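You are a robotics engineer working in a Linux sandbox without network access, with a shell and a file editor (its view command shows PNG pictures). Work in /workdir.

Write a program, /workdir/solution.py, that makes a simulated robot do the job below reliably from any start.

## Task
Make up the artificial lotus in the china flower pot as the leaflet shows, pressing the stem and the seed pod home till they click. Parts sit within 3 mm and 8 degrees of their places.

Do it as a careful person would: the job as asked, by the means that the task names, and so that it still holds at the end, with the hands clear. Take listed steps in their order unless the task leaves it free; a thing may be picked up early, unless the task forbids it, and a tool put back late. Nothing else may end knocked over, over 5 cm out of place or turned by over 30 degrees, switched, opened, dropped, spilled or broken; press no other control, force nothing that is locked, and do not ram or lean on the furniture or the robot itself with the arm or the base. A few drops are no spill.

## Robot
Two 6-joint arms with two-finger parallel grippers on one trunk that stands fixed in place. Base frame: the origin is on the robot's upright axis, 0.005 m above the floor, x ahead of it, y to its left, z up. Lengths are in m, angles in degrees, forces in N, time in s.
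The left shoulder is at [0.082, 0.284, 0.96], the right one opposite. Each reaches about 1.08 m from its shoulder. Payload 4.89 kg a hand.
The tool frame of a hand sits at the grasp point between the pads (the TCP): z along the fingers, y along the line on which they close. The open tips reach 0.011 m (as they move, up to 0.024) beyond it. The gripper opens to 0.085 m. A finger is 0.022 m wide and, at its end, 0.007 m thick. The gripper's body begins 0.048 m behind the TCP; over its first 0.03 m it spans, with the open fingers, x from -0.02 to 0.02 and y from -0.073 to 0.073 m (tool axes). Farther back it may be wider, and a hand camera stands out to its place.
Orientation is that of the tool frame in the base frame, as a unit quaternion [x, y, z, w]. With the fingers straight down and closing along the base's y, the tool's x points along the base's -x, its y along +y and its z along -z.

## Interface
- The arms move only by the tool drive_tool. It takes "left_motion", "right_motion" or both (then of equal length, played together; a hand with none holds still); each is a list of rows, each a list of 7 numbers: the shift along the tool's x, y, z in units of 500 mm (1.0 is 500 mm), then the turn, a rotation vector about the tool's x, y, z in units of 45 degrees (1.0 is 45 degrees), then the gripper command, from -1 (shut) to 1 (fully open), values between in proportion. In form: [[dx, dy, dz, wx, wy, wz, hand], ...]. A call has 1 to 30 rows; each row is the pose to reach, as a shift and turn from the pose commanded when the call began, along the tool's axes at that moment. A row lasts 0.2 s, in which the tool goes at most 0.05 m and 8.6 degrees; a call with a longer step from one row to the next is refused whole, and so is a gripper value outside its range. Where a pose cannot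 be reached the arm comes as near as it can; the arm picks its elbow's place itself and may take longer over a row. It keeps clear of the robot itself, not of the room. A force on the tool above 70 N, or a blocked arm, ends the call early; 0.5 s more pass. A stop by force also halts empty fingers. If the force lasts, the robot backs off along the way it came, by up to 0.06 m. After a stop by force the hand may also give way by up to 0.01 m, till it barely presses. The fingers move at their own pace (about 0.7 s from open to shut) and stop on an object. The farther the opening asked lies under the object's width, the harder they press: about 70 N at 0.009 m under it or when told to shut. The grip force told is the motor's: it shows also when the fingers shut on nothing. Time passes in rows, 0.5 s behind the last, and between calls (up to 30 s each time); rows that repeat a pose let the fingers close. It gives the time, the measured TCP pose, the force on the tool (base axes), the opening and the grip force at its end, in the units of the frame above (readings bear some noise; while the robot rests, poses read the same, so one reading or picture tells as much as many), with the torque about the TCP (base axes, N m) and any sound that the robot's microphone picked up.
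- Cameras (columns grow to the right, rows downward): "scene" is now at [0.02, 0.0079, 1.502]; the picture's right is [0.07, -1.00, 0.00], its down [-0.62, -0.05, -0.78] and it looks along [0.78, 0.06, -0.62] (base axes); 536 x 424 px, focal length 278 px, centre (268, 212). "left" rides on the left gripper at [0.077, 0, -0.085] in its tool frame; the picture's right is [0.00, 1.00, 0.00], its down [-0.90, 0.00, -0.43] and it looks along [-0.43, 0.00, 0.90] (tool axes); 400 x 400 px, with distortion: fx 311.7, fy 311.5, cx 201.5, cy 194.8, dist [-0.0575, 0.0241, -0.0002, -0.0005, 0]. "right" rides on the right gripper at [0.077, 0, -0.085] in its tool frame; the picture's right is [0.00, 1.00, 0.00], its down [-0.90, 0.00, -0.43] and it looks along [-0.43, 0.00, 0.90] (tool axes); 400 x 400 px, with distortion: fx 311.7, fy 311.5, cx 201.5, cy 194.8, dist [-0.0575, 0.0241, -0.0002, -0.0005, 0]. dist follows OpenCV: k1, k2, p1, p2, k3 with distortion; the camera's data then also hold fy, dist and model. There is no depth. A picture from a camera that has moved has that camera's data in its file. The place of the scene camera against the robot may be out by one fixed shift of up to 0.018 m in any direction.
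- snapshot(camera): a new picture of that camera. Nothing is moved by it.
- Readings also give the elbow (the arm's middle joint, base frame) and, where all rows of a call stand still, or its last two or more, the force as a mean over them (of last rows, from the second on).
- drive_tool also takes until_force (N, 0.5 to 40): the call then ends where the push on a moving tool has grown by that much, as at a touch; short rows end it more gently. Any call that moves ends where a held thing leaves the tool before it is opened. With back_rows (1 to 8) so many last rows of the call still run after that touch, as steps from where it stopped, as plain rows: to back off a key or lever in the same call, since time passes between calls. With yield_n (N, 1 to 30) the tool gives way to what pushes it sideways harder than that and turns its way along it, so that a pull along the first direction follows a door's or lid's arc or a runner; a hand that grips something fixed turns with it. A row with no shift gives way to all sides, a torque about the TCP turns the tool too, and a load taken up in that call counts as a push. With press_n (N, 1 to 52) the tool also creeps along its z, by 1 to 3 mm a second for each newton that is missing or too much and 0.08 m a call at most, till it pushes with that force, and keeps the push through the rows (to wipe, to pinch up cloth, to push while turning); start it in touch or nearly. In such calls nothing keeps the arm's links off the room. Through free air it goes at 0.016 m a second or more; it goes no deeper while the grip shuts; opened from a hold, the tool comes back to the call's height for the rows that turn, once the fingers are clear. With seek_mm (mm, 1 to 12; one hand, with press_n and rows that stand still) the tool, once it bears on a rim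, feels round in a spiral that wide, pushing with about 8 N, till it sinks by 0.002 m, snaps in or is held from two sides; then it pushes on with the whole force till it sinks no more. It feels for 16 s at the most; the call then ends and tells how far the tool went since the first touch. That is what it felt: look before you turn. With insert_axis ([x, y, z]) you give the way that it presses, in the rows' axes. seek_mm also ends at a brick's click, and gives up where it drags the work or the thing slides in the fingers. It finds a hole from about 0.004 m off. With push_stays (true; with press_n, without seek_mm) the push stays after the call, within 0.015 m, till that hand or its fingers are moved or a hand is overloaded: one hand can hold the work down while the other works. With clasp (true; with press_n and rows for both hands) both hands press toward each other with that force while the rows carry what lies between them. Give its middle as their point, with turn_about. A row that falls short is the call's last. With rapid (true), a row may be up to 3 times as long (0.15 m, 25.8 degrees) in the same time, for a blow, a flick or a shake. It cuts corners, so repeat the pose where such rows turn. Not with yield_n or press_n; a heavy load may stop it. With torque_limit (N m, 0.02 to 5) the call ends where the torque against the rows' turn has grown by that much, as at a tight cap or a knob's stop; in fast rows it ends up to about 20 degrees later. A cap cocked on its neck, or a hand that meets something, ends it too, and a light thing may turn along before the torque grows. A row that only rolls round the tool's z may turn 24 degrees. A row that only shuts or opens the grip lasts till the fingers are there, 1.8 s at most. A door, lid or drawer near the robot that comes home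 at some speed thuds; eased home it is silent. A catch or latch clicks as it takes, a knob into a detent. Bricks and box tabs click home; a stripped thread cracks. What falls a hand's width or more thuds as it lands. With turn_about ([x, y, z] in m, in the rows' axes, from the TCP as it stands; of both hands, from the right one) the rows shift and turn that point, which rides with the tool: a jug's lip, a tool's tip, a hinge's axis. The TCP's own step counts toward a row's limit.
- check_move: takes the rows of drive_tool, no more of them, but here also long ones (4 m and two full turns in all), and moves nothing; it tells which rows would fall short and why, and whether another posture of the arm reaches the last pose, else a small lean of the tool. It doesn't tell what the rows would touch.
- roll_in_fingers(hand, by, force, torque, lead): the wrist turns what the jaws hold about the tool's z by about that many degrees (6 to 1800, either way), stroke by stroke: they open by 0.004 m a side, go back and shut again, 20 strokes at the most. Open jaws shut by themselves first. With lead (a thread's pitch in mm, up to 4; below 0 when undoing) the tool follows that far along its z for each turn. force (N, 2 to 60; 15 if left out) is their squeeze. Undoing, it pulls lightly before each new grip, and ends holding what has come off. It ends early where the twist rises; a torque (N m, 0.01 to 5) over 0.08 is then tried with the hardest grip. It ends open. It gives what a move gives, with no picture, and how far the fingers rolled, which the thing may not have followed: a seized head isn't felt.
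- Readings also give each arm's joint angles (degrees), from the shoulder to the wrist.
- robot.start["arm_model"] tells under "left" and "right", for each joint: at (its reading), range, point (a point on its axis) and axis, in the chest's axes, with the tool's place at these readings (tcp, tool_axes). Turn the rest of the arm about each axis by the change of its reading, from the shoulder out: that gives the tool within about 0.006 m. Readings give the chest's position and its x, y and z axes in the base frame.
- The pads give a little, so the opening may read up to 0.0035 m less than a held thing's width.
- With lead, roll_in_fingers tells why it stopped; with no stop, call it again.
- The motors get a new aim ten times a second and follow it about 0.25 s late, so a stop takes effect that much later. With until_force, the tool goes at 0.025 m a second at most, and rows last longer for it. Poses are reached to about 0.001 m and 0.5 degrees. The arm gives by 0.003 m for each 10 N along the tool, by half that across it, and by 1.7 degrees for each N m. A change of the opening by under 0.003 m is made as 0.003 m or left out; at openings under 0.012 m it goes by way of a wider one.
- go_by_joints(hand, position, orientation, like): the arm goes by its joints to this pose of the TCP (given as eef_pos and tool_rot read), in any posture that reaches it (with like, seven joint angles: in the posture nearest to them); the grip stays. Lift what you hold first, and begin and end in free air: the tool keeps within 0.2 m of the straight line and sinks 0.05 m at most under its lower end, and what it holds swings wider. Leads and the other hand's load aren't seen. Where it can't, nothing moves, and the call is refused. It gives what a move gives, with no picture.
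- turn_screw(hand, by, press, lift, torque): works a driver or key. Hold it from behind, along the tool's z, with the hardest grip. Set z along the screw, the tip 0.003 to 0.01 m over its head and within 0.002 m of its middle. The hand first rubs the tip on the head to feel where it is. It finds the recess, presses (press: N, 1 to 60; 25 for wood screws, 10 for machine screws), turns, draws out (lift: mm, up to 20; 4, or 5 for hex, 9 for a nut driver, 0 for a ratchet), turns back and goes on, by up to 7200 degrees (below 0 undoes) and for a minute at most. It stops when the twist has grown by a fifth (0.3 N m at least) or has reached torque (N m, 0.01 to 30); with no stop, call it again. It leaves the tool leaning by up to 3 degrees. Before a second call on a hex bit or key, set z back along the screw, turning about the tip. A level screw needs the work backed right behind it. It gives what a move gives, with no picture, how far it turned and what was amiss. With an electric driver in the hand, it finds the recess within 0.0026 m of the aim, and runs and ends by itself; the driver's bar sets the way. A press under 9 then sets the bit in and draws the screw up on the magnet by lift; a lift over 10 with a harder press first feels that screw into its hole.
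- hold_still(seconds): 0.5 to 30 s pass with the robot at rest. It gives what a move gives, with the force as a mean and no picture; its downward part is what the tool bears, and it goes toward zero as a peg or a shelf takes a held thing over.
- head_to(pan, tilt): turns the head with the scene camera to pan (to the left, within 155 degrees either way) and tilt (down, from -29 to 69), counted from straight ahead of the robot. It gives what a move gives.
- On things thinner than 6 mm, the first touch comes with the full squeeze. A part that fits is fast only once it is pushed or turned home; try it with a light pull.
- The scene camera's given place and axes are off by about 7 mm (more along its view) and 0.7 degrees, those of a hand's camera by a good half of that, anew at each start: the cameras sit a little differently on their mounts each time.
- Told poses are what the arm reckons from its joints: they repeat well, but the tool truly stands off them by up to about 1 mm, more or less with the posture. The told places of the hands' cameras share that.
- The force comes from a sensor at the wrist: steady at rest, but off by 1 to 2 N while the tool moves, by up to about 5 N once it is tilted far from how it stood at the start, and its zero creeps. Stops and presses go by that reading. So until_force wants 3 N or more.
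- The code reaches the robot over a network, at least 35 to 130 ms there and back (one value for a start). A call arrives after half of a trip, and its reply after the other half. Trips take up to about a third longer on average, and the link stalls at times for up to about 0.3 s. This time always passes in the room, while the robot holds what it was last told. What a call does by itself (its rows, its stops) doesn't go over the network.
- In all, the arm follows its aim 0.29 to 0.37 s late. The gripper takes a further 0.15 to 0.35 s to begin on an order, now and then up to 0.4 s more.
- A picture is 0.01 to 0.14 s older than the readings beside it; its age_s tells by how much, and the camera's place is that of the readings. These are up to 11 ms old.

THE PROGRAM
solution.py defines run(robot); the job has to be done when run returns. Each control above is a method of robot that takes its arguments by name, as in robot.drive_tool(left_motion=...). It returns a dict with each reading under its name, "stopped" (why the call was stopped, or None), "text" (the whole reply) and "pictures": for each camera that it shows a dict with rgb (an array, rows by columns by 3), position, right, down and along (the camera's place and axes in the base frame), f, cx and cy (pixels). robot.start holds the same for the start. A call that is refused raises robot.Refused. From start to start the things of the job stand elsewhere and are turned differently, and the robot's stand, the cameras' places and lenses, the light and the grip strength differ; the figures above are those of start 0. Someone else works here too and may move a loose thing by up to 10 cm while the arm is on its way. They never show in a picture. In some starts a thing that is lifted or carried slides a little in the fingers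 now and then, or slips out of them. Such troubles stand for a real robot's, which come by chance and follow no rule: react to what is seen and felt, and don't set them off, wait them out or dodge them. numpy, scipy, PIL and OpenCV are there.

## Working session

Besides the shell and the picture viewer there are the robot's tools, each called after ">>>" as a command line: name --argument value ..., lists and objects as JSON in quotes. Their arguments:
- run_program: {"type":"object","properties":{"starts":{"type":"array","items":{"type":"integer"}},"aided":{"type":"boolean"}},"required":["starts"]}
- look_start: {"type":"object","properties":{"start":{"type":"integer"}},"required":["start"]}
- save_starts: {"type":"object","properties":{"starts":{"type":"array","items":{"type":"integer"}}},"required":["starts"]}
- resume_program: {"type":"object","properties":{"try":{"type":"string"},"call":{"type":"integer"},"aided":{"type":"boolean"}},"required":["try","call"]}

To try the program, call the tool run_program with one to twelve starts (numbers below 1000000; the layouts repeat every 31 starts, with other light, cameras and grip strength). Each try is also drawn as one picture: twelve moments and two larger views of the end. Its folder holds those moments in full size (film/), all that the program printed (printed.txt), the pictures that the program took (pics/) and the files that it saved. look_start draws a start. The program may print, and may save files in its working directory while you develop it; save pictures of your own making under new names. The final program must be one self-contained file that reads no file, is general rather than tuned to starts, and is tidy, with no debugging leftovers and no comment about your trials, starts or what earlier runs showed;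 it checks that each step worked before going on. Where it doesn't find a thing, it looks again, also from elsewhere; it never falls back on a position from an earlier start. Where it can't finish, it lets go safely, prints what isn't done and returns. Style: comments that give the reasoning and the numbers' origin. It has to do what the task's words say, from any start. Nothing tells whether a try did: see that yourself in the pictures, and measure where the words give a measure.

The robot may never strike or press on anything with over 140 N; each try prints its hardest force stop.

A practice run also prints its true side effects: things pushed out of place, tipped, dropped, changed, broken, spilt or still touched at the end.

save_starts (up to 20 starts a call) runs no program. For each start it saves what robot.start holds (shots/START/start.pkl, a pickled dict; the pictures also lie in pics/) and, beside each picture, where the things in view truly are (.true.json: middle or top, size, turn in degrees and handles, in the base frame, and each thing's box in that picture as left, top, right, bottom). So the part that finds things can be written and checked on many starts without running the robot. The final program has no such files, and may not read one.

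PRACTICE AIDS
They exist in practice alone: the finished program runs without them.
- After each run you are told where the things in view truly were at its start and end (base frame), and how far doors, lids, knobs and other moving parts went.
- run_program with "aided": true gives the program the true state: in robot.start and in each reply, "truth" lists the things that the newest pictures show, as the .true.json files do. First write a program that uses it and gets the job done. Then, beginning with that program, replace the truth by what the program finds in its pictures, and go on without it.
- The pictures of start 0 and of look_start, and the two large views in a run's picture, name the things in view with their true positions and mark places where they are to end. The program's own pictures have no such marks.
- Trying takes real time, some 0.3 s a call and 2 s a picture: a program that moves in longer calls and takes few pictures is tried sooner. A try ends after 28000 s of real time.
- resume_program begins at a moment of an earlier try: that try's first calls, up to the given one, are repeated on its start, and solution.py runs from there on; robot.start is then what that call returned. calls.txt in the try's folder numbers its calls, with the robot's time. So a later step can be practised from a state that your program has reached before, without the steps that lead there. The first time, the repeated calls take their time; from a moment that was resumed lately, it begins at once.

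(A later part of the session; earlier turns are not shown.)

```bash
cd /workdir && ls && cat build.sh && wc -l m_*.py && cat m_job.py
```

```text
build.sh
dev.py
devlog.py
ex1.py
ex2.py
ex3.py
ex4.py
ex5.py
ex6.py
ex7.py
ex8.py
geo.py
hist.py
kin.py
lib0.py
m_arm.py
m_job.py
m_motion.py
m_parts.py
m_see.py
m_view.py
mont.py
mounts.pkl
off.py
pics
runs
shots
show.py
slides.py
slides2.py
solution.py
start0
t1.py
t10.py
t11.py
t12.py
t13.py
t14.py
t15.py
t16.py
t17.py
t18.py
t19.py
t2.py
t20.py
t3.py
t4.py
t5.py
t6.py
t7.py
t8.py
t9.py
v
#!/bin/bash
cd /workdir
M="m_motion.py m_view.py m_see.py m_parts.py m_arm.py m_job.py"
if [ "$1" = final ]; then cat $M | grep -v '#D$' > solution.py; else cat $M devlog.py $2 > solution.py; fi
python3 -c "import solution" && wc -l solution.py
   75 m_arm.py
  564 m_job.py
  148 m_motion.py
   69 m_parts.py
  196 m_see.py
  120 m_view.py
 1172 total


SURE = 0.5
HUBS = (CALYX, LARGE, MIDDLE)
SPIRAL = [np.zeros(3)] + [0.001 * flat(a) for a in np.arange(0, 360, 72.0)] + [0.002 * flat(a) for a in np.arange(30, 360, 60.0)]


Plan = namedtuple("Plan", "ease arm grip seated")


def upright(point, turn=0.0):
    return np.array([*point[:3], turn, 0.0, 0.0])


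def shifted(q, shift):
    return q + np.append(shift, [0, 0])


class Hold:
    def __init__(self, arm, part, place):
        self.arm, self.part = arm, part
        self.clicks, self.heading = arm.clicks, arm.at[3]
        self.note(place)

    def note(self, place):
        self.point, self.axes = (place[:3] - self.arm.tcp) @ self.arm.axes, self.arm.axes.T @ stance(place)

    @property
    def place(self):
        return place_of(self.arm.tcp + self.arm.axes @ self.point, self.arm.axes @ self.axes)

    def pose_for(self, goal, heading):
        point, turn = goal[:3], goal[3]
        tilt = np.degrees(np.arctan2(self.axes[0, 2], -self.axes[2, 2]))
        if self.part.shape.fold > 1:
            heading += wrap(turn - place_of(point, tool_axes(heading, tilt) @ self.axes)[3], self.part.shape.period)
        return pose(point + tool_axes(heading, tilt) @ (CORNER - self.point), heading, tilt)

    def firm(self):
        return self.arm.squeeze > 4 and -0.004 < self.arm.opening - self.part.width < 0.002

    def measure(self):
        arm, part = self.arm, self.part
        if not self.firm():
            raise Trouble(f"the {part.name} has slipped out")
        common = dict(views=[arm.look()], shape=STEM_ENDS if part.shape is STEM else part.shape, guess=self.place, share=0.25,
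                      pivot=part.contact, heading=arm.at[3])
        turns = part.shape.fold > 1
        still, calm = fit_shape(leeway=[0.0004, 0.0004, 0.0002, turns, 0.15, 0.15], reaches=(3, 2), **common)
        slid, quality = fit_shape(leeway=[0.002, 0.0004, 0.003, 5 * turns, 0.3, 0.3 if part.shape is POD else 2.5], tries=300, **common)
        D('held', part, slid, quality, was=self.place, calm=calm)  #D
        if quality > max(calm + 0.08, SURE):
            self.note(slid)
        elif calm > SURE:
            self.note(still)


class Job:
    def __init__(self, robot):
        self.robot = robot
        self.arms = [Arm(robot, hand) for hand in HANDS]
        self.room = self.axis = self.turn = self.hold = self.working = None
        self.places, self.fitted, self.handled, self.clicked, self.holder, self.scans = {}, [], {}, set(), [], []

    def set_posts(self, without=None, fitted=None):
        fitted = fitted or self.fitted
        posts = [(place[:3], part.radius, place[2] + part.height) for part, place in self.places.items() if part not in (without, *fitted)]
        posts += [(self.axis, part.radius, self.axis[2] + part.seat + part.height) for part in fitted]
        self.room.posts = posts + [(self.axis, POT_RADIUS, self.axis[2] + RIM)] + self.holder

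    def go(self, arm, q):
        if self.working not in (None, arm):
            self.park(self.working)
        self.working = arm
        part = self.hold and self.hold.part
        self.set_posts(part)
        load = dict(radius=max(part.radius, part.width / 2 + 0.015) + 0.01, hang=part.hang) if part else dict(radius=arm.jaws / 2 + 0.015)
        arm.move(*find_way(self.room, arm.hand, arm.at, q, **load), step=0.03 if part else 0.045)

    def park(self, arm):
        self.working = None
        self.go(arm, park_pose(self.room, arm.hand, self.room.facing + 70 * SIDE[arm.hand]))
        self.working = None

    def aim(self, arm, target, distance, turn=50, tilt=38, ahead=0.0):
        self.set_posts()
        turns, tilts = (grid.ravel() for grid in np.meshgrid(np.arange(-20, 200, 5.0), np.arange(0, 66, 5.0)))
        headings = self.room.facing + SIDE[arm.hand] * turns
        sight = CORNER - CAMERA
        points = target + tool_axes(headings, tilts) @ (sight * (1 - distance / np.linalg.norm(sight)) - [ahead, 0, 0])
        poses = np.c_[points, headings, tilts]
        ease = self.room.ease(arm.hand, poses)
        best = np.argmax(1000 * np.minimum(ease, 0.3) - 0.3 * abs(turns - turn) - abs(tilts - tilt))
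        return poses[best] if ease[best] > 0 else None

    def view_from(self, arm, q):
        arm.jaws = FULL_OPEN
        self.go(arm, q)
        return arm.look()

    def scan(self, near, arms=None):
        for turn, rows in ((50, [-0.03]), (110, [-0.15, 0.08]), (10, [-0.03])):
            targets = [self.room.centre + x * flat(self.room.facing - 90) + y * flat(self.room.facing)
                       for x in (-0.36, -0.2, 0.0, 0.2, 0.36) for y in rows]
            for target in sorted(targets, key=lambda t: np.linalg.norm(t - near[:3])):
                for arm in sorted(arms or self.arms, key=lambda a: SIDE[a.hand] * target[1]):
                    q = self.aim(arm, target, 0.42, turn, ahead=0.06)
                    if q is not None:
                        self.scans.append(self.view_from(arm, q))
                        yield self.scans[-1]
                        break

    def find_room(self):
        picture = self.robot.start["pictures"]["scene"]
        for pan in (None, 0, -30, 30):
            if pan is not None:
                self.robot.head_to(pan=pan, tilt=42)
                picture = self.robot.snapshot(camera="scene")["pictures"]["scene"]
            score, facing, centre = find_board(View(picture))
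            if score > 0.42:
                self.room, self.axis, self.turn = Room(centre, facing), centre.copy(), facing - 90
                return
        raise Stuck("the work board is not in sight")

    def find_pot(self, arm):
        for view in self.scan(self.axis, [arm]):
            place, merit = max((detect(view, POT, self.axis + UP * z, 0.3, rise=0.01) for z in np.arange(-0.045, 0.05, 0.015)), key=lambda f: f[1])
            D('pot', None, place, merit)  #D
            if merit > 0.6:
                self.axis, self.room.centre[2] = place[:3], place[2]
                rim = view.project(self.axis + UP * RIM + 0.05 * flat(np.arange(0, 360, 5.0)))
                arm.cast = arm.cast + np.median(view.sample(rim[None], view.tone)[0], 0)[:2]
                return
        raise Stuck("the pot is not in sight")

    def calibrate(self, arm):
        for _ in range(3):
            self.find_pot(arm)
            if PARTS[0] not in self.places:
                self.find(PARTS[0], self.axis)
            gravel, side = self.axis + UP * GRAVEL, SIDE[arm.hand] * flat(self.room.facing - 90)
            poses = [self.aim(arm, gravel, *look) for look in (
                (0.2, 40, 38, 0.03), (0.18, 20, 60, 0.03), (0.18, 30, 10, 0.03), (0.18, 100, 15, 0.03), (0.18, 90, 55, 0.03), (0.3, 50, 45, 0.1))]
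            poses += [self.aim(arm, gravel + k * side, 0.26, 0, 45, 0.07) for k in (-0.09, 0.09)]
            views = [self.view_from(arm, q) for q in poses if q is not None]
            gravel, misfit, counts = calibrate(views, gravel)
            place, quality = fit_shape(views, POT, upright(gravel - UP * GRAVEL), [0.005, 0.005, 0, 0, 0, 0], (10, 6, 4, 2.5, 2))
            D('cal', None, place, quality, misfit=misfit, counts=counts, mount=arm.mount * [1000, 1000, 1000, 57.3, 57.3, 57.3])  #D
            if misfit < 1.5 and sum(c > 8 for c in counts) >= max(len(views) - 1, 4):
                self.axis, self.room.centre[2] = place[:3], place[2]
                return
            arm.mount[:] = 0
        raise Stuck(f"the {arm.hand} camera could not be calibrated")

    def goal(self, part):
        return upright(self.axis + UP * part.seat, self.turn + part.turn)

    def on_axis(self, place):
        return np.linalg.norm(place[:2] - self.axis[:2]) < 0.03

    def sits_right(self, part):
        error = self.places[part] - self.goal(part)
        if part in self.clicked or part.shape is STEM:
            return part in self.clicked
        return np.linalg.norm(error[:3]) < 0.005 and abs(wrap(error[3], part.shape.period)) < 2.5

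    def find_on_stem(self, part):
        arm, seated = self.handled[part]
        views = self.survey(arm, self.door(part, seated), self.axis + UP * (TIP - 0.01))
        levels = [0, SHOULDER_LEDGE - part.seat] if part.shape is LEAVES else [0]
        shape = Shape("stem", drums=[(3.5, 135, 165, "top sides")]) if part.shape is STEM else part.shape
        place, quality = max((fit_shape(views, shape, self.goal(part) + [0, 0, z, 0, 0, 0], [0.001, 0.001, 0.001, 15, 0, 0], tries=30)
                              for z in levels), key=lambda f: f[1])
        D('CHECK', part, place, quality, off=(place - self.goal(part))[:3] * 1000, turn=wrap(place[3] - self.goal(part)[3], part.shape.period))  #D
        if quality > 0.4 or part in self.clicked:
            self.places[part] = place
        return part in self.places

    def find(self, part, near):
        self.places.pop(part, None)
        for view in self.scan(near):
            for other in PARTS[len(self.fitted):]:
                if other not in self.places:
                    levels = (0, -0.009, 0.012, 0.025) if other in self.handled else (0,)
                    centres = [view.on_level([view.middle], self.axis[2] + other.stand + z)[0] for z in levels]
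                    place, merit = max((detect(view, other.shape, centre, 0.34, lean=6 * (other in self.handled)) for centre in centres), key=lambda f: f[1])
                    if merit > SURE:
                        D('found', other, place, merit)  #D
                        self.places[other] = place
            if part in self.places:
                return
        raise Stuck(f"the {part.name} is nowhere to be seen standing upright")

    def door(self, part, grip):
        if self.on_axis(grip):
            return pose([*grip[:2], self.axis[2] + max(TIP, part.seat + part.height) + 0.03], *grip[3:])
        out = (grip[:3] - self.axis) * [1, 1, 0]
        need = max([POT_RADIUS] + [p.radius for p in self.fitted]) + max(part.radius, 0.045) + 0.012 - np.linalg.norm(out)
        return shifted(grip, out / np.linalg.norm(out) * max(need, 0) + UP * (part.height - part.hang + 0.035))

    def plan(self, part, place, goal, fitted=None):
        self.set_posts(part, fitted)
        period = part.shape.period
        least = wrap(goal[3] - place[3], period)
        swings = [0, -20, 20, -40, 40] if part.shape.fold == 1 else [least, least - period, least + period]
        options = []
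        for arm in self.arms:
            headings = {round(part.grip_pose(place, self.room.facing + SIDE[arm.hand] * turn, 0.0)[3], 3) for turn in np.arange(-60, 200, 5.0)}
            pairs = [(part.grip_pose(place, heading, tilt), part.grip_pose(goal, heading + swing, tilt))
                     for heading in headings for tilt in part.tilts for swing in (swings[:1] if self.on_axis(place) else swings)]
            poses = [q for pair in pairs for grip in pair for q in (grip, self.door(part, grip))]
            for ease, (grip, seated) in zip(self.room.ease(arm.hand, poses).reshape(-1, 4).min(1), pairs):
                cost = (-300 * min(ease, 0.5) + 0.2 * abs(SIDE[arm.hand] * (grip[3] - self.room.facing) - 55) + abs(grip[4] - part.tilts[0])
                        + 0.4 * abs(seated[3] - grip[3]) + 30 * SIDE[arm.hand] * place[1])
                options.append((cost, Plan(ease, arm, grip, seated)))
        return min(options, key=lambda option: option[0])[1]

    def survey(self, arm, hover, target):
        arm.jaws = 0.03
        views = []
        for side in (-1, 1):
            sight = tool_axes(*hover[3:]) @ np.array([-0.25, 0.4 * side, 0.98])
            eye = hover[:3] + tool_axes(*hover[3:]) @ (CAMERA - CORNER)
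            shift = target - sight * (target[2] - eye[2]) / sight[2] - eye
            q = next((shifted(hover, k * shift) for k in (1, 0.7, 0.4) if self.room.ease(arm.hand, shifted(hover, k * shift))[0] > 0), None)
            if q is not None:
                self.go(arm, q)
                views.append(arm.look())
        return views + [self.view_from(arm, hover)]

    def landmark(self):
        if len(self.fitted) < 2:
            return POT, upright(self.axis)
        return self.fitted[-1].shape, self.goal(self.fitted[-1])

    def find_flower(self):
        shape, expected = self.landmark()
        for view in self.scan(self.axis):
            place, merit = detect(view, shape, expected[:3], 0.2)
            if merit > SURE:
                self.axis[:2] = place[:2]
                self.turn += wrap(place[3] - expected[3], shape.period) * (shape.fold > 1)
                return

    def locate_axis(self, arm, hover):
        views = self.survey(arm, hover, self.axis + UP * (TIP - 0.01 if self.fitted else GRAVEL))
        shape, expected = self.landmark()
        place, quality = fit_shape(views, shape, expected, [0.003, 0.003, 0.001, 4, 0, 0])
        D('axis by ' + shape.name, None, upright([*place[:2], self.axis[2] + place[2] - expected[2]]), quality)  #D
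        if quality < 0.4:
            self.find_flower()
            raise Trouble("the pot has been moved")
        self.axis[:2] = place[:2]
        if self.fitted:
            low = max([185] + [1000 * part.seat + 13 for part in self.fitted])
            place, quality = fit_shape(views, Shape("tip", drums=[(3.5, low, 215, "top sides")]), upright(self.axis), [0.001, 0.001, 0.001, 0, 0, 0], (4, 2.5, 2))
            D('axis by tip', None, place, quality)  #D
            if quality > SURE:
                self.axis[:2] = place[:2]

    def scene(self):
        return View(self.robot.snapshot(camera="scene")["pictures"]["scene"])

    def pot_moved(self, before):
        middle, cell = self.axis + UP * 0.05, 0.003
        scores = cv2.matchTemplate(self.scene().plan(middle, 0.18, cell), before.plan(middle, 0.06, cell), cv2.TM_CCOEFF_NORMED)
        D('scene', best=scores.max(), here=scores[len(scores) // 2, len(scores) // 2])  #D
        return scores.max() > scores[len(scores) // 2, len(scores) // 2] + 0.1

    def pick(self, arm, part, grip):
        door, known = self.door(part, grip), self.places[part]
        rise, lean = (0.004, 6) if part in self.handled else (0.0005, 0)
        if part.shape is STEM or part in self.handled:
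            views = self.survey(arm, door, known[:3] + UP * 0.8 * part.height)
        else:
            views = [self.view_from(arm, door)]
        place, merit = max((detect(view, part.shape, known[:3], 0.12, 0.0015, lean=lean) for view in views), key=lambda f: f[1])
        D('hover', part, place, merit)  #D
        if merit < SURE:
            self.find(part, known)
            raise Trouble(f"the {part.name} has been moved")
        place[2] = known[2]
        self.places[part] = place = fit_shape(views, part.shape, place, [0.003, 0.003, rise, 4, lean, lean])[0]
        if np.linalg.norm(place[:2] - known[:2]) > 0.02 or (part.shape.fold > 1 and abs(wrap(place[3] - known[3], part.shape.period)) > 8):
            raise Trouble(f"the {part.name} has been moved")
        arm.jaws = min(part.width + (0.006 if part.shape in (LEAVES, *HUBS) else 0.014), FULL_OPEN)
        grip = part.grip_pose(place, *grip[3:])
        if part.shape is not STEM:
            arm.move(raised(grip, 0.035), raised(grip, 0.022), step=0.006)
            place, quality = fit_shape([arm.look()], part.shape, place, [0.002, 0.002, 0.0005, 3, 0, 0], share=0.25)
            D('close', part, place, quality)  #D
            if quality < 0.4:
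                arm.move(door)
                raise Trouble(f"the {part.name} has been moved")
            grip = part.grip_pose(place, *grip[3:])
        above = raised(grip, 0.01 if part.shape in HUBS else 0.02)
        arm.move(above, step=0.012)
        arm.settle(above)
        if part.shape in HUBS:
            arm.feel_down(raised(grip, 0.001))
            arm.set_jaws(part.width + 0.002)
            if arm.feel_down(raised(grip, -0.001)):
                arm.move(raised(arm.at, -0.003), step=0.0015)
        else:
            arm.feel_down(raised(grip, 0.005))
        arm.set_jaws(0 if part.shape is STEM else part.width - 0.0055)
        hold = Hold(arm, part, place)
        D('grip', part, place, 0, o=arm.opening * 1000, sq=arm.squeeze, off=(arm.at - grip)[:3] * 1000)  #D
        if not hold.firm() or arm.at[2] > grip[2] + 0.0045:
            arm.set_jaws(min(part.width + 0.008, FULL_OPEN))
            arm.move(raised(arm.at, 0.02), door)
            raise Trouble(f"the jaws missed the {part.name}")
        hold.point[1] = 0
        self.hold, self.places[part] = hold, place

    def carry(self, goal, heading):
        hold = self.hold
        arm, part = hold.arm, hold.part
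        if part.shape is STEM and self.on_axis(goal):
            door = self.door(part, hold.pose_for(goal, heading))
            back = (self.places[part] - goal)[:3] * [1, 1, 0]
            gates = [shifted(door, 0.13 * way) for way in (back / np.linalg.norm(back), -flat(self.room.facing))]
            self.go(arm, gates[int(self.room.ease(arm.hand, gates[0])[0] < 0)])
            hold.measure()
        self.go(arm, self.door(part, hold.pose_for(goal, heading)))

    def lower(self, goal):
        hold = self.hold
        arm, part = hold.arm, hold.part
        if not self.on_axis(goal):
            ledges = [0.027 if part.shape is STEM else 0.012]
        else:
            ledges = np.array([GRAVEL] if part.shape is STEM else [TIP, SHOULDER_LEDGE] if part.shape is LEAVES else [TIP]) - part.seat
        for shift in SPIRAL:
            if not (part.shape is STEM and self.on_axis(goal)):
                hold.measure()
            seated = shifted(hold.pose_for(goal, arm.at[3]), shift)
            height = arm.at[2] - seated[2]
            for stop in [z + 0.004 for z in ledges if z + 0.004 < height] or [height]:
                if stop < ledges[0] - 0.03 < arm.at[2] - seated[2] and arm.feel_down(raised(seated, stop + 0.005), 0):
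                    break
                arm.move(raised(seated, stop), step=0.008)
                arm.settle(raised(seated, stop))
            else:
                if not arm.feel_down(raised(seated, -0.004), 0.008):
                    raise Trouble(f"the {part.name} met no seat")
            D('down', h=(arm.at[2] - seated[2]) * 1000)  #D
            if not hold.firm():
                raise Trouble(f"the {part.name} has slipped out")
            if arm.at[2] - seated[2] < (0.0055 if part.shape is POD else 0.009):
                return True
            arm.move(raised(arm.at, 0.003))
        arm.move(self.door(part, seated), step=0.006)
        return False

    def press(self, arm, clicks):
        zero, start = arm.force, arm.at
        for _ in range(30):
            load = arm.force - zero
            if arm.clicks > clicks or load[2] > 54 or arm.at[2] < start[2] - 0.012:
                break
            arm.move(pose([*(start[:2] + 0.0002 * load[:2]), arm.at[2] - 0.0035], *arm.at[3:]), step=0.001)
        D('pressed', clicks=arm.clicks - clicks, h=(arm.at - start)[:3] * 1000, f=arm.force - zero)  #D
        for _ in range(5):
            if (arm.force - zero)[2] > 4:
                arm.move(shifted(arm.at, (arm.force - zero) * [0.0002, 0.0002, 0.00045]), step=0.004)

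    def press_from_above(self, part):
        arm, seated = self.handled[part]
        top = pose(self.places.pop(part)[:3] + UP * part.height, *seated[3:])
        clicks, arm.jaws = arm.clicks, 0.0
        self.go(arm, raised(top, 0.02))
        arm.move(raised(top, 0.006), step=0.005)
        arm.settle(raised(top, 0.006))
        if arm.feel_down(top):
            self.press(arm, clicks)
        arm.move(raised(arm.at, 0.025), step=0.008)
        if arm.clicks > clicks:
            self.clicked.add(part)

    def rise(self, arm, part):
        top = self.door(part, arm.at)[2] if self.on_axis(arm.at) else self.axis[2] + part.height + 0.04
        arm.move(raised(arm.at, max(top - arm.at[2], 0)), step=0.008)

    def let_go(self):
        arm, part = self.hold.arm, self.hold.part
        if part.clicks and arm.clicks > self.hold.clicks and self.on_axis(arm.at):
            self.clicked.add(part)
        self.hold = None
        del self.places[part]
        arm.set_jaws(min(part.width + (0.005 if part.shape in (LEAVES, *HUBS) else 0.01), FULL_OPEN))
        self.rise(arm, part)

    def free_hand(self):
        hold = self.hold
        if hold and hold.firm() and not self.on_axis(self.places[hold.part]):
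            home = upright(self.places[hold.part], self.places[hold.part][3])
            try:
                self.rise(hold.arm, hold.part)
                self.carry(home, hold.heading)
                self.lower(home)
            except Trouble as trouble:
                print(f"While putting it back: {trouble}.")
        if hold:
            self.let_go()

    def take(self, part, plan):
        self.pick(plan.arm, part, plan.grip)
        self.handled[part] = plan.arm, plan.seated
        if self.on_axis(plan.grip):
            plan.arm.move(raised(plan.arm.at, 0.002))
        else:
            plan.arm.move(raised(plan.arm.at, 0.03 if part.shape is STEM else 0.015), self.door(part, plan.arm.at), step=0.008)

    def bring_within_reach(self, part):
        place, earlier = self.places[part], PARTS[:PARTS.index(part)]
        best = self.plan(part, place, self.goal(part), earlier).ease
        if best > 0.1 or part.shape is STEM or self.on_axis(place):
            return False
        spots = [self.room.centre + x * flat(self.room.facing - 90) + y * flat(self.room.facing)
                 for x in np.arange(-0.32, 0.33, 0.04) for y in np.arange(-0.12, 0.13, 0.04)]
        self.set_posts(part)
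        spots = [upright(spot, place[3]) for spot in spots if min(post_gap(spot, post) for post in self.room.posts) > part.radius + 0.03]
        for spot in sorted(spots, key=lambda spot: np.linalg.norm((spot - place)[:2])):
            plan = self.plan(part, place, spot)
            if plan.ease > 0.1 and self.plan(part, spot, self.goal(part), earlier).ease > 0.3:
                D('relocate ' + part.name, hand=plan.arm.hand, ease=plan.ease, to=self.room.local(spot[:3]) * 1000)  #D
                self.take(part, plan)
                self.carry(spot, plan.seated[3])
                if not self.lower(spot):
                    raise Trouble(f"the {part.name} could not be set down")
                self.let_go()
                return True
        return False

    def fit(self, part):
        plan = self.plan(part, self.places[part], self.goal(part))
        D('plan ' + part.name, hand=plan.arm.hand, ease=plan.ease, turn=SIDE[plan.arm.hand] * (plan.grip[3] - self.room.facing), tilt=plan.grip[4], swing=plan.seated[3] - plan.grip[3])  #D
        if plan.ease < -0.15:
            raise Stuck(f"the {part.name} is out of reach")
        if self.on_axis(plan.grip):
            self.take(part, plan)
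            seated = self.lower(self.goal(part))
        else:
            self.locate_axis(plan.arm, self.door(part, plan.seated))
            before = self.scene()
            self.take(part, plan)
            for _ in range(3):
                self.carry(self.goal(part), plan.seated[3])
                if self.pot_moved(before):
                    raise Trouble("the pot has been moved")
                seated = self.lower(self.goal(part))
                if seated:
                    break
        if not seated:
            raise Trouble(f"the {part.name} will not go on")
        if part.shape is STEM:
            self.press(plan.arm, self.hold.clicks)
        self.let_go()

    def leaves_turn(self):
        goal = self.goal(PARTS[1])
        for arm in sorted(self.arms, key=lambda a: a is not self.working):
            for turn in (30, 70):
                q = self.aim(arm, goal[:3] + UP * 0.015, 0.2, turn, 65, 0.13)
                if q is not None:
                    view = self.view_from(arm, q)
                    place, quality = max((fit_shape([view], LEAVES, goal + [0, 0, 0, off, 0, 0], [0.001, 0.001, 0.001, 5, 0, 0], share=0.4)
                                          for off in np.arange(-88, 90, 8.0)), key=lambda f: f[1])
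                    D('leaves', PARTS[1], place, quality, off=wrap(place[3] - goal[3], 180), tilt=q[4])  #D
                    if quality > 0.4:
                        return wrap(place[3] - goal[3], 180)
        raise Trouble("the leaves cannot be made out")

    def straighten_leaves(self):
        off = self.leaves_turn()
        if abs(off) < 3.5:
            return False
        self.set_posts(fitted=[part for part in self.fitted if part.shape is STEM])
        options = []
        for arm in self.arms:
            for tilt in (58, 66):
                rough = self.room.facing + 90 * SIDE[arm.hand]
                home = rough + wrap(self.turn - rough, 180)
                way = [(0.15, home + off), *((0.048, home + k * off) for k in np.linspace(1, 0, 7)), (0.15, home)]
                way = np.array([pose(self.axis + UP * 0.114 - radius * flat(heading), heading, tilt) for radius, heading in way])
                options.append((min(self.room.ease(arm.hand, way).min(), 0.5) + 0.1 * (arm is self.working), arm, way))
        _, arm, way = max(options, key=lambda option: option[0])
        D('straighten', hand=arm.hand, off=off)  #D
        arm.jaws = 0.072
        self.go(arm, way[0])
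        arm.move(way[1], step=0.012)
        arm.set_jaws(0.0535)
        arm.move(*way[2:-1], step=0.002)
        arm.set_jaws(0.072)
        arm.move(way[-1], step=0.012)
        return True

    def know(self, part):
        if part not in self.places:
            near = self.working.at
            if not (part in self.handled and self.find_on_stem(part)):
                self.find(part, near)

    def prepare(self, part):
        self.know(part)
        return self.bring_within_reach(part)

    def advance(self, part):
        self.know(part)
        if not self.sits_right(part):
            if not self.bring_within_reach(part):
                self.fit(part)
        elif part.clicks and part not in self.clicked:
            self.press_from_above(part)
        else:
            return False
        return True

    def repeat(self, step, *arguments):
        for _ in range(10):
            try:
                if not step(*arguments):
                    return True
            except Trouble as trouble:
                print(f"Trying again: {trouble}.")
                self.free_hand()
        return False

    def work(self):
        self.find_room()
        for arm in self.arms:
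            self.park(arm)
        for arm in self.arms:
            self.calibrate(arm)
        for part, place in self.places.items():
            place[2] = self.axis[2] + part.stand
        for part in PARTS:
            self.know(part)
        board, quality = fit_shape(self.scans, BOARD, upright(self.room.centre, self.turn), [0.02, 0.02, 0.001, 1, 0, 0], (16, 10, 5, 2.5), 0.1, tries=300)
        D('board', q0=quality, turn=board[3] - self.turn)  #D
        if quality > 0.7:
            self.room, self.turn = Room([*board[:2], self.axis[2]], board[3] + 90), board[3]
        self.holder = [(self.places[PARTS[0]][:3], 0.025, self.axis[2] + 0.03)]
        for part in PARTS:
            self.repeat(self.prepare, part)
        for part in PARTS:
            if not self.repeat(self.advance, part):
                raise Stuck(f"the {part.name} could not be fitted")
            self.fitted.append(part)
            del self.places[part]
            if len(self.fitted) > 2 and not self.repeat(self.straighten_leaves):
                print("The leaves could not be straightened.")


def run(robot):
    robot = spy(robot)  #D
    job = Job(robot)
    try:
        job.work()
    except (Stuck, Trouble) as reason:
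        print(f"Stopped: {reason}. Not fitted: {', '.join(part.name for part in PARTS if part not in job.fitted)}.")
    if job.working:
        job.park(job.working)
```

```bash
cd /workdir && cat m_motion.py m_view.py
```

```text
from collections import namedtuple

import numpy as np
import cv2
from scipy.optimize import least_squares
from scipy.spatial.transform import Rotation

UP = np.array([0.0, 0.0, 1.0])
HANDS = ("left", "right")
SIDE = {"left": -1.0, "right": 1.0}
SHOULDER = np.array([0.06, -0.42, 0.96])
UPPER_ARM, FOREARM, WRIST_SIDE, WRIST_OUT, HAND_LENGTH = 0.425, 0.392, 0.134, 0.1, 0.242
CAMERA = np.array([0.077, 0.0, -0.085])
FULL_OPEN = 0.085
CORNER = np.array([-0.011, 0.0, 0.024])


def flat(angle):
    a = np.radians(angle)
    return np.stack([np.cos(a), np.sin(a), np.zeros_like(a)], -1)


def wrap(angle, period=360.0):
    return (angle + period / 2) % period - period / 2


def tool_axes(heading, tilt):
    ahead, t = flat(heading), np.radians(tilt)[..., None]
    z, x = np.sin(t) * ahead - np.cos(t) * UP, np.cos(t) * ahead + np.sin(t) * UP
    return np.stack([x, np.cross(z, x), z], -1)


def pose(point, heading, tilt):
    return np.array([*point, heading, tilt], float)


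def raised(q, height):
    return q + np.array([0, 0, height, 0, 0])


def tcp_of(q):
    axes = tool_axes(q[..., 3], q[..., 4])
    return q[..., :3] - axes @ CORNER, axes


def finger_length(opening):
    return np.interp(opening, [0.0, 0.02, 0.034, 0.06, 0.085], [0.0245, 0.024, 0.023, 0.019, 0.011])


def dot(a, b):
    return np.sum(a * b, -1)


def arm_shape(hand, q):
    s = SIDE[hand]
    base = SHOULDER * [1, s, 1]
    tcp, axes = tcp_of(q)
    z = axes[..., 2]
    wrist = tcp - HAND_LENGTH * z
    d = wrist - base
    plane = np.degrees(np.arctan2(d[:, 1], d[:, 0]) - s * np.arcsin(np.minimum(WRIST_SIDE / np.hypot(d[:, 0], d[:, 1]), 1)))
    normal = flat(plane + 90)
    out = np.cross(z, normal)
    out /= np.linalg.norm(out, axis=1, keepdims=True)
    knuckle = wrist - WRIST_OUT * out
    cuff = knuckle - WRIST_SIDE * s * normal
    stretch = np.linalg.norm(cuff - base, axis=1)
    roll = s * np.degrees(np.arctan2(dot(np.cross(-out, axes[..., 0]), z), dot(-out, axes[..., 0])))
    rough = 180 - s * (q[:, 3] - plane)
    roll = rough + wrap(roll - rough)
    line = (cuff - base) / stretch[:, None]
    along = np.minimum((UPPER_ARM ** 2 - FOREARM ** 2 + stretch ** 2) / (2 * stretch), UPPER_ARM)[:, None]
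    elbow = base + along * line + np.sqrt(UPPER_ARM ** 2 - along ** 2) * np.cross(line, normal)
    balls = [(tcp + axes @ np.array(c), r) for c, r in (
        ((0, -0.05, -0.06), 0.024), ((0, 0.05, -0.06), 0.024), ((0, 0, -0.06), 0.024), ((0, -0.025, -0.1), 0.04),
        ((0, 0.025, -0.1), 0.04), ((0, 0, -0.14), 0.044), ((0, 0, -0.19), 0.044), ((0, 0, -0.24), 0.052),
        ((0, 0, -0.27), 0.052), (CAMERA, 0.03))]
    balls += [(wrist - k * out, 0.06) for k in (0.05, 0.1, 0.13)]
    balls += [(knuckle - k * s * normal, 0.066) for k in (0.045, 0.09, WRIST_SIDE)]
    balls += [(cuff + k * (elbow - cuff), 0.056 + 0.015 * k) for k in (0.12, 0.24, 0.36, 0.48, 0.6, 0.8, 1.0)]
    return stretch, roll, np.stack([b[0] for b in balls], 1), np.array([b[1] for b in balls])


def post_gap(points, post):
    centre, radius, top = post
    side = np.linalg.norm(points[..., :2] - centre[:2], axis=-1) - radius
    above = points[..., 2] - top
    return np.where((side > 0) & (above > 0), np.hypot(side, above), np.maximum(side, above))


class Room:
    def __init__(self, centre, facing):
        self.centre, self.facing = np.array(centre, float), facing
        self.posts = []

    def local(self, points):
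        return (points - self.centre) @ np.array([flat(self.facing - 90), flat(self.facing), UP]).T

    def leaflet_gap(self, points):
        x, y, z = np.moveaxis(self.local(points), -1, 0)
        return np.max([(0.18 - y) * 0.883 + z * 0.469, z - 0.265, abs(x) - 0.32], 0)

    def ease(self, hand, q):
        stretch, roll, balls, radii = arm_shape(hand, np.atleast_2d(q))
        local = self.local(balls)
        wall = np.minimum(local[..., 0] + 0.62, np.hypot(np.maximum(local[..., 0] + 0.56, 0), local[..., 2] - 0.32) - 0.015)
        gap = np.min([local[..., 2], self.leaflet_gap(balls), wall] + [post_gap(balls, p) for p in self.posts], 0) - radii
        margin = np.where(radii > 0.041, 0.02, 0.01)
        return np.min([(0.811 - stretch) / 0.03, (stretch - 0.25) / 0.03, (172 - abs(roll)) / 15, ((gap - 0.002) / margin).min(1)], 0)


def between(way, step=0.045, turn=8.0):
    poses = []
    for a, b in zip(way, way[1:]):
        shift = np.linalg.norm(b[:3] - a[:3])
        swing = np.hypot(*(b[3:] - a[3:]))
        n = max(1, int(np.ceil(max(shift / step, swing / turn))))
        poses += [a + (b - a) * k / n for k in range(1, n + 1)]
    return np.array(poses)


def park_pose(room, hand, heading):
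    s = SIDE[hand]
    point = SHOULDER * [1, s, 0] + 0.45 * flat(room.facing) + 0.1 * s * flat(room.facing + 90)
    return pose(point + UP * (room.centre[2] + 0.3), heading, 0)


def find_way(room, hand, start, goal, radius=0.03, hang=0.0):
    base = SHOULDER * [1, SIDE[hand], 1]
    ways = [[start, goal]]
    for back in (0.0, 0.04, 0.1, 0.2):
        for top in (max(start[2], goal[2]), room.centre[2] + 0.27 + hang, room.centre[2] + 0.33 + hang):
            vias = []
            for q in (start, goal):
                via = q.copy()
                via[:2] += back * (base - q[:3])[:2] / np.linalg.norm((base - q[:3])[:2])
                via[2] = max(top, q[2])
                vias.append(via)
            ways += [[start, vias[0], goal], [start, vias[1], goal], [start, *vias, goal],
                     [start, vias[0], park_pose(room, hand, start[3]), park_pose(room, hand, goal[3]), vias[1], goal]]

    def cost(way):
        q = between(way, 0.015, 5.0)
        low = q[:, :3] - UP * hang
        gap = np.min([room.leaflet_gap(low) - radius] + [post_gap(low, (c, r + radius, t)) for c, r, t in room.posts], 0)
        return np.sum(np.maximum(0.6 - np.minimum(room.ease(hand, q), gap / 0.025), 0) ** 3) + 1e-3 * len(q)

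    return min(ways, key=cost)[1:]


OPPONENT = np.float32([[1, 0, 0.2], [-1, -1, 0.2], [0, 1, 0.2]])


class View:
    def __init__(self, picture, mount=None, cast=(0.0, 0.0), hand=None):
        self.picture, self.rgb = picture, picture["rgb"].astype(np.float32)
        self.mount = np.zeros(6) if mount is None else mount
        self.told_axes = Rotation.from_matrix(np.array([picture[k] for k in ("right", "down", "along")]).T).as_matrix()
        self.middle = np.array([picture["cx"], picture["cy"]])
        self.focal = np.array([picture["f"], picture.get("fy", picture["f"])])
        self.dist = np.array(picture.get("dist", np.zeros(5)), float)
        smooth = cv2.GaussianBlur(self.rgb, (0, 0), 0.7)
        self.tone = np.log(smooth + 10) @ OPPONENT - np.float32([*cast, 0])
        self.shade = np.log(smooth + 80) @ OPPONENT * np.float32([1.6, 1.6, 2])
        self.clear = np.zeros(smooth.shape[:2], np.uint8)
        self.clear[3:-3, 3:-3] = 1
        if hand:
            self.hide_hand(*hand)

    def hide_hand(self, tcp, axes, opening):
        pad, tip = opening / 2 - 0.0005, finger_length(opening)
        finger = [(0.012, pad, tip + 0.001), (0.012, pad + 0.01, tip + 0.001), (0.012, pad, tip - 0.04), (0.012, pad + 0.018, tip - 0.04)]
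        links = [(0.015, pad + 0.002, tip - 0.036), (0.015, pad + 0.022, tip - 0.036), (0.02, pad + 0.036, tip - 0.05),
                 (0.02, pad + 0.002, tip - 0.045), (0.02, 0.075, -0.06), (0.02, 0.006, -0.07)]
        palm = [(0.02, 0, -0.046), (0.02, 0.04, -0.046), (0.02, 0, -0.07)]
        for side in (-1, 1):
            for corners in (finger, links, palm):
                hull = np.array([(k * x, side * y, z) for x, y, z in corners for k in (-1, 1)])
                cv2.fillConvexPoly(self.clear, cv2.convexHull(np.round(self.project(tcp + hull @ axes.T)).astype(np.int32)), 0)

    @property
    def position(self):
        return self.picture["position"] + self.told_axes @ self.mount[:3]

    @property
    def axes(self):
        return self.told_axes @ cv2.Rodrigues(self.mount[3:6])[0]

    def project(self, points):
        c = (points - self.position) @ self.axes
        depth = np.maximum(c[..., 2], 1e-3)
        x, y = c[..., 0] / depth, c[..., 1] / depth
        k1, k2, p1, p2, k3 = self.dist
        r2 = np.minimum(x * x + y * y, 2.0)
        gain = 1 + r2 * (k1 + r2 * (k2 + r2 * k3))
        return self.middle + self.focal * np.stack([x * gain + 2 * p1 * x * y + p2 * (r2 + 2 * x * x),
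                                                    y * gain + 2 * p2 * x * y + p1 * (r2 + 2 * y * y)], -1)

    def rays(self, pixels):
        plain = ((np.asarray(pixels, float) - self.middle) / self.focal).reshape(-1, 1, 2)
        plain = cv2.undistortPoints(plain, np.eye(3), self.dist).reshape(-1, 2)
        return np.c_[plain, np.ones(len(plain))] @ self.axes.T

    def on_level(self, pixels, z):
        rays = self.rays(pixels)
        return self.position + rays * ((z - self.position[2]) / rays[:, 2:])

    def sample(self, pixels, image=None):
        pixels = pixels.astype(np.float32)
        return cv2.remap(self.rgb if image is None else image, pixels[..., 0], pixels[..., 1], cv2.INTER_LINEAR,
                         borderMode=cv2.BORDER_REPLICATE)

    def plan(self, centre, half, cell, image=None):
        return self.sample(self.project(level_grid(centre, half, cell)), image)


def level_grid(centre, half, cell):
    steps = np.arange(-round(half / cell), round(half / cell) + 1) * cell
    x, y = np.meshgrid(steps, steps)
    return centre + np.stack([x, y, np.zeros_like(x)], -1)


def peak(scores):
    row, col = np.unravel_index(np.argmax(scores[1:-1, 1:-1]), np.subtract(scores.shape, 2))
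    near = scores[row:row + 3, col:col + 3]
    shift = [np.clip((c - a) / (2 * max(2 * b - a - c, 1e-9)), -1, 1) for a, b, c in (near[1], near[:, 1])]
    return np.array([col + 1 + shift[0], row + 1 + shift[1]]), near[1, 1]


def calibrate(views, gravel):
    mount, cell, half, patch = views[0].mount, 0.0004, 0.07, 19
    spots = np.array([r * flat(a) for r, n in ((0.019, 6), (0.031, 12)) for a in np.arange(n) * 360 / n])
    cells = np.round((spots[:, :2] + half) / cell).astype(int)
    spots[:, :2] = cells * cell - half
    gravel = gravel.copy()

    def texture(view):
        grey = np.log(view.plan(gravel, half, cell).sum(-1) + 20)
        return cv2.GaussianBlur(grey, (0, 0), 1.0) - cv2.GaussianBlur(grey, (0, 0), 10)

    for _ in range(4):
        plans = [texture(v) for v in views]
        mid, core = round(half / cell), 70
        found = []
        for view, plan in zip(views, plans):
            place, _ = peak(cv2.matchTemplate(plan, plans[0][mid - core:mid + core + 1, mid - core:mid + core + 1], cv2.TM_CCOEFF_NORMED))
            rough = np.clip(np.round(place + core - mid).astype(int), -65, 65)
            points, good = [], []
            for spot, (x, y) in zip(spots, cells):
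                u, v = rough + (x, y)
                place, score = peak(cv2.matchTemplate(plan[v - patch - 8:v + patch + 9, u - patch - 8:u + patch + 9],
                                                      plans[0][y - patch:y + patch + 1, x - patch:x + patch + 1], cv2.TM_CCOEFF_NORMED))
                points.append(gravel + spot + np.append(rough + place - 8, 0) * cell)
                good.append(score > 0.75)
            found.append((view.project(np.array(points)), np.array(good)))

        def misfit(x):
            mount[:] = x[:6]
            points = views[0].on_level(found[0][0], x[6])
            errors = [(v.project(points) - pixels)[good] for v, (pixels, good) in zip(views[1:], found[1:]) if good.sum() > 8]
            errors = [((e - 0.85 * e.mean(0)) / 0.15).ravel() for e in errors]
            return np.concatenate(errors + [x[:6] / [0.01, 0.01, 0.015, 0.02, 0.02, 0.02]])

        middle = views[0].project(gravel)
        fit = least_squares(misfit, np.append(mount, gravel[2]), loss="soft_l1", x_scale=0.001)
        mount[:] = fit.x[:6]
        gravel = views[0].on_level(middle, fit.x[6])[0]
    return gravel, np.sqrt(np.mean(fit.fun ** 2)), [int(g.sum()) for _, g in found]
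```

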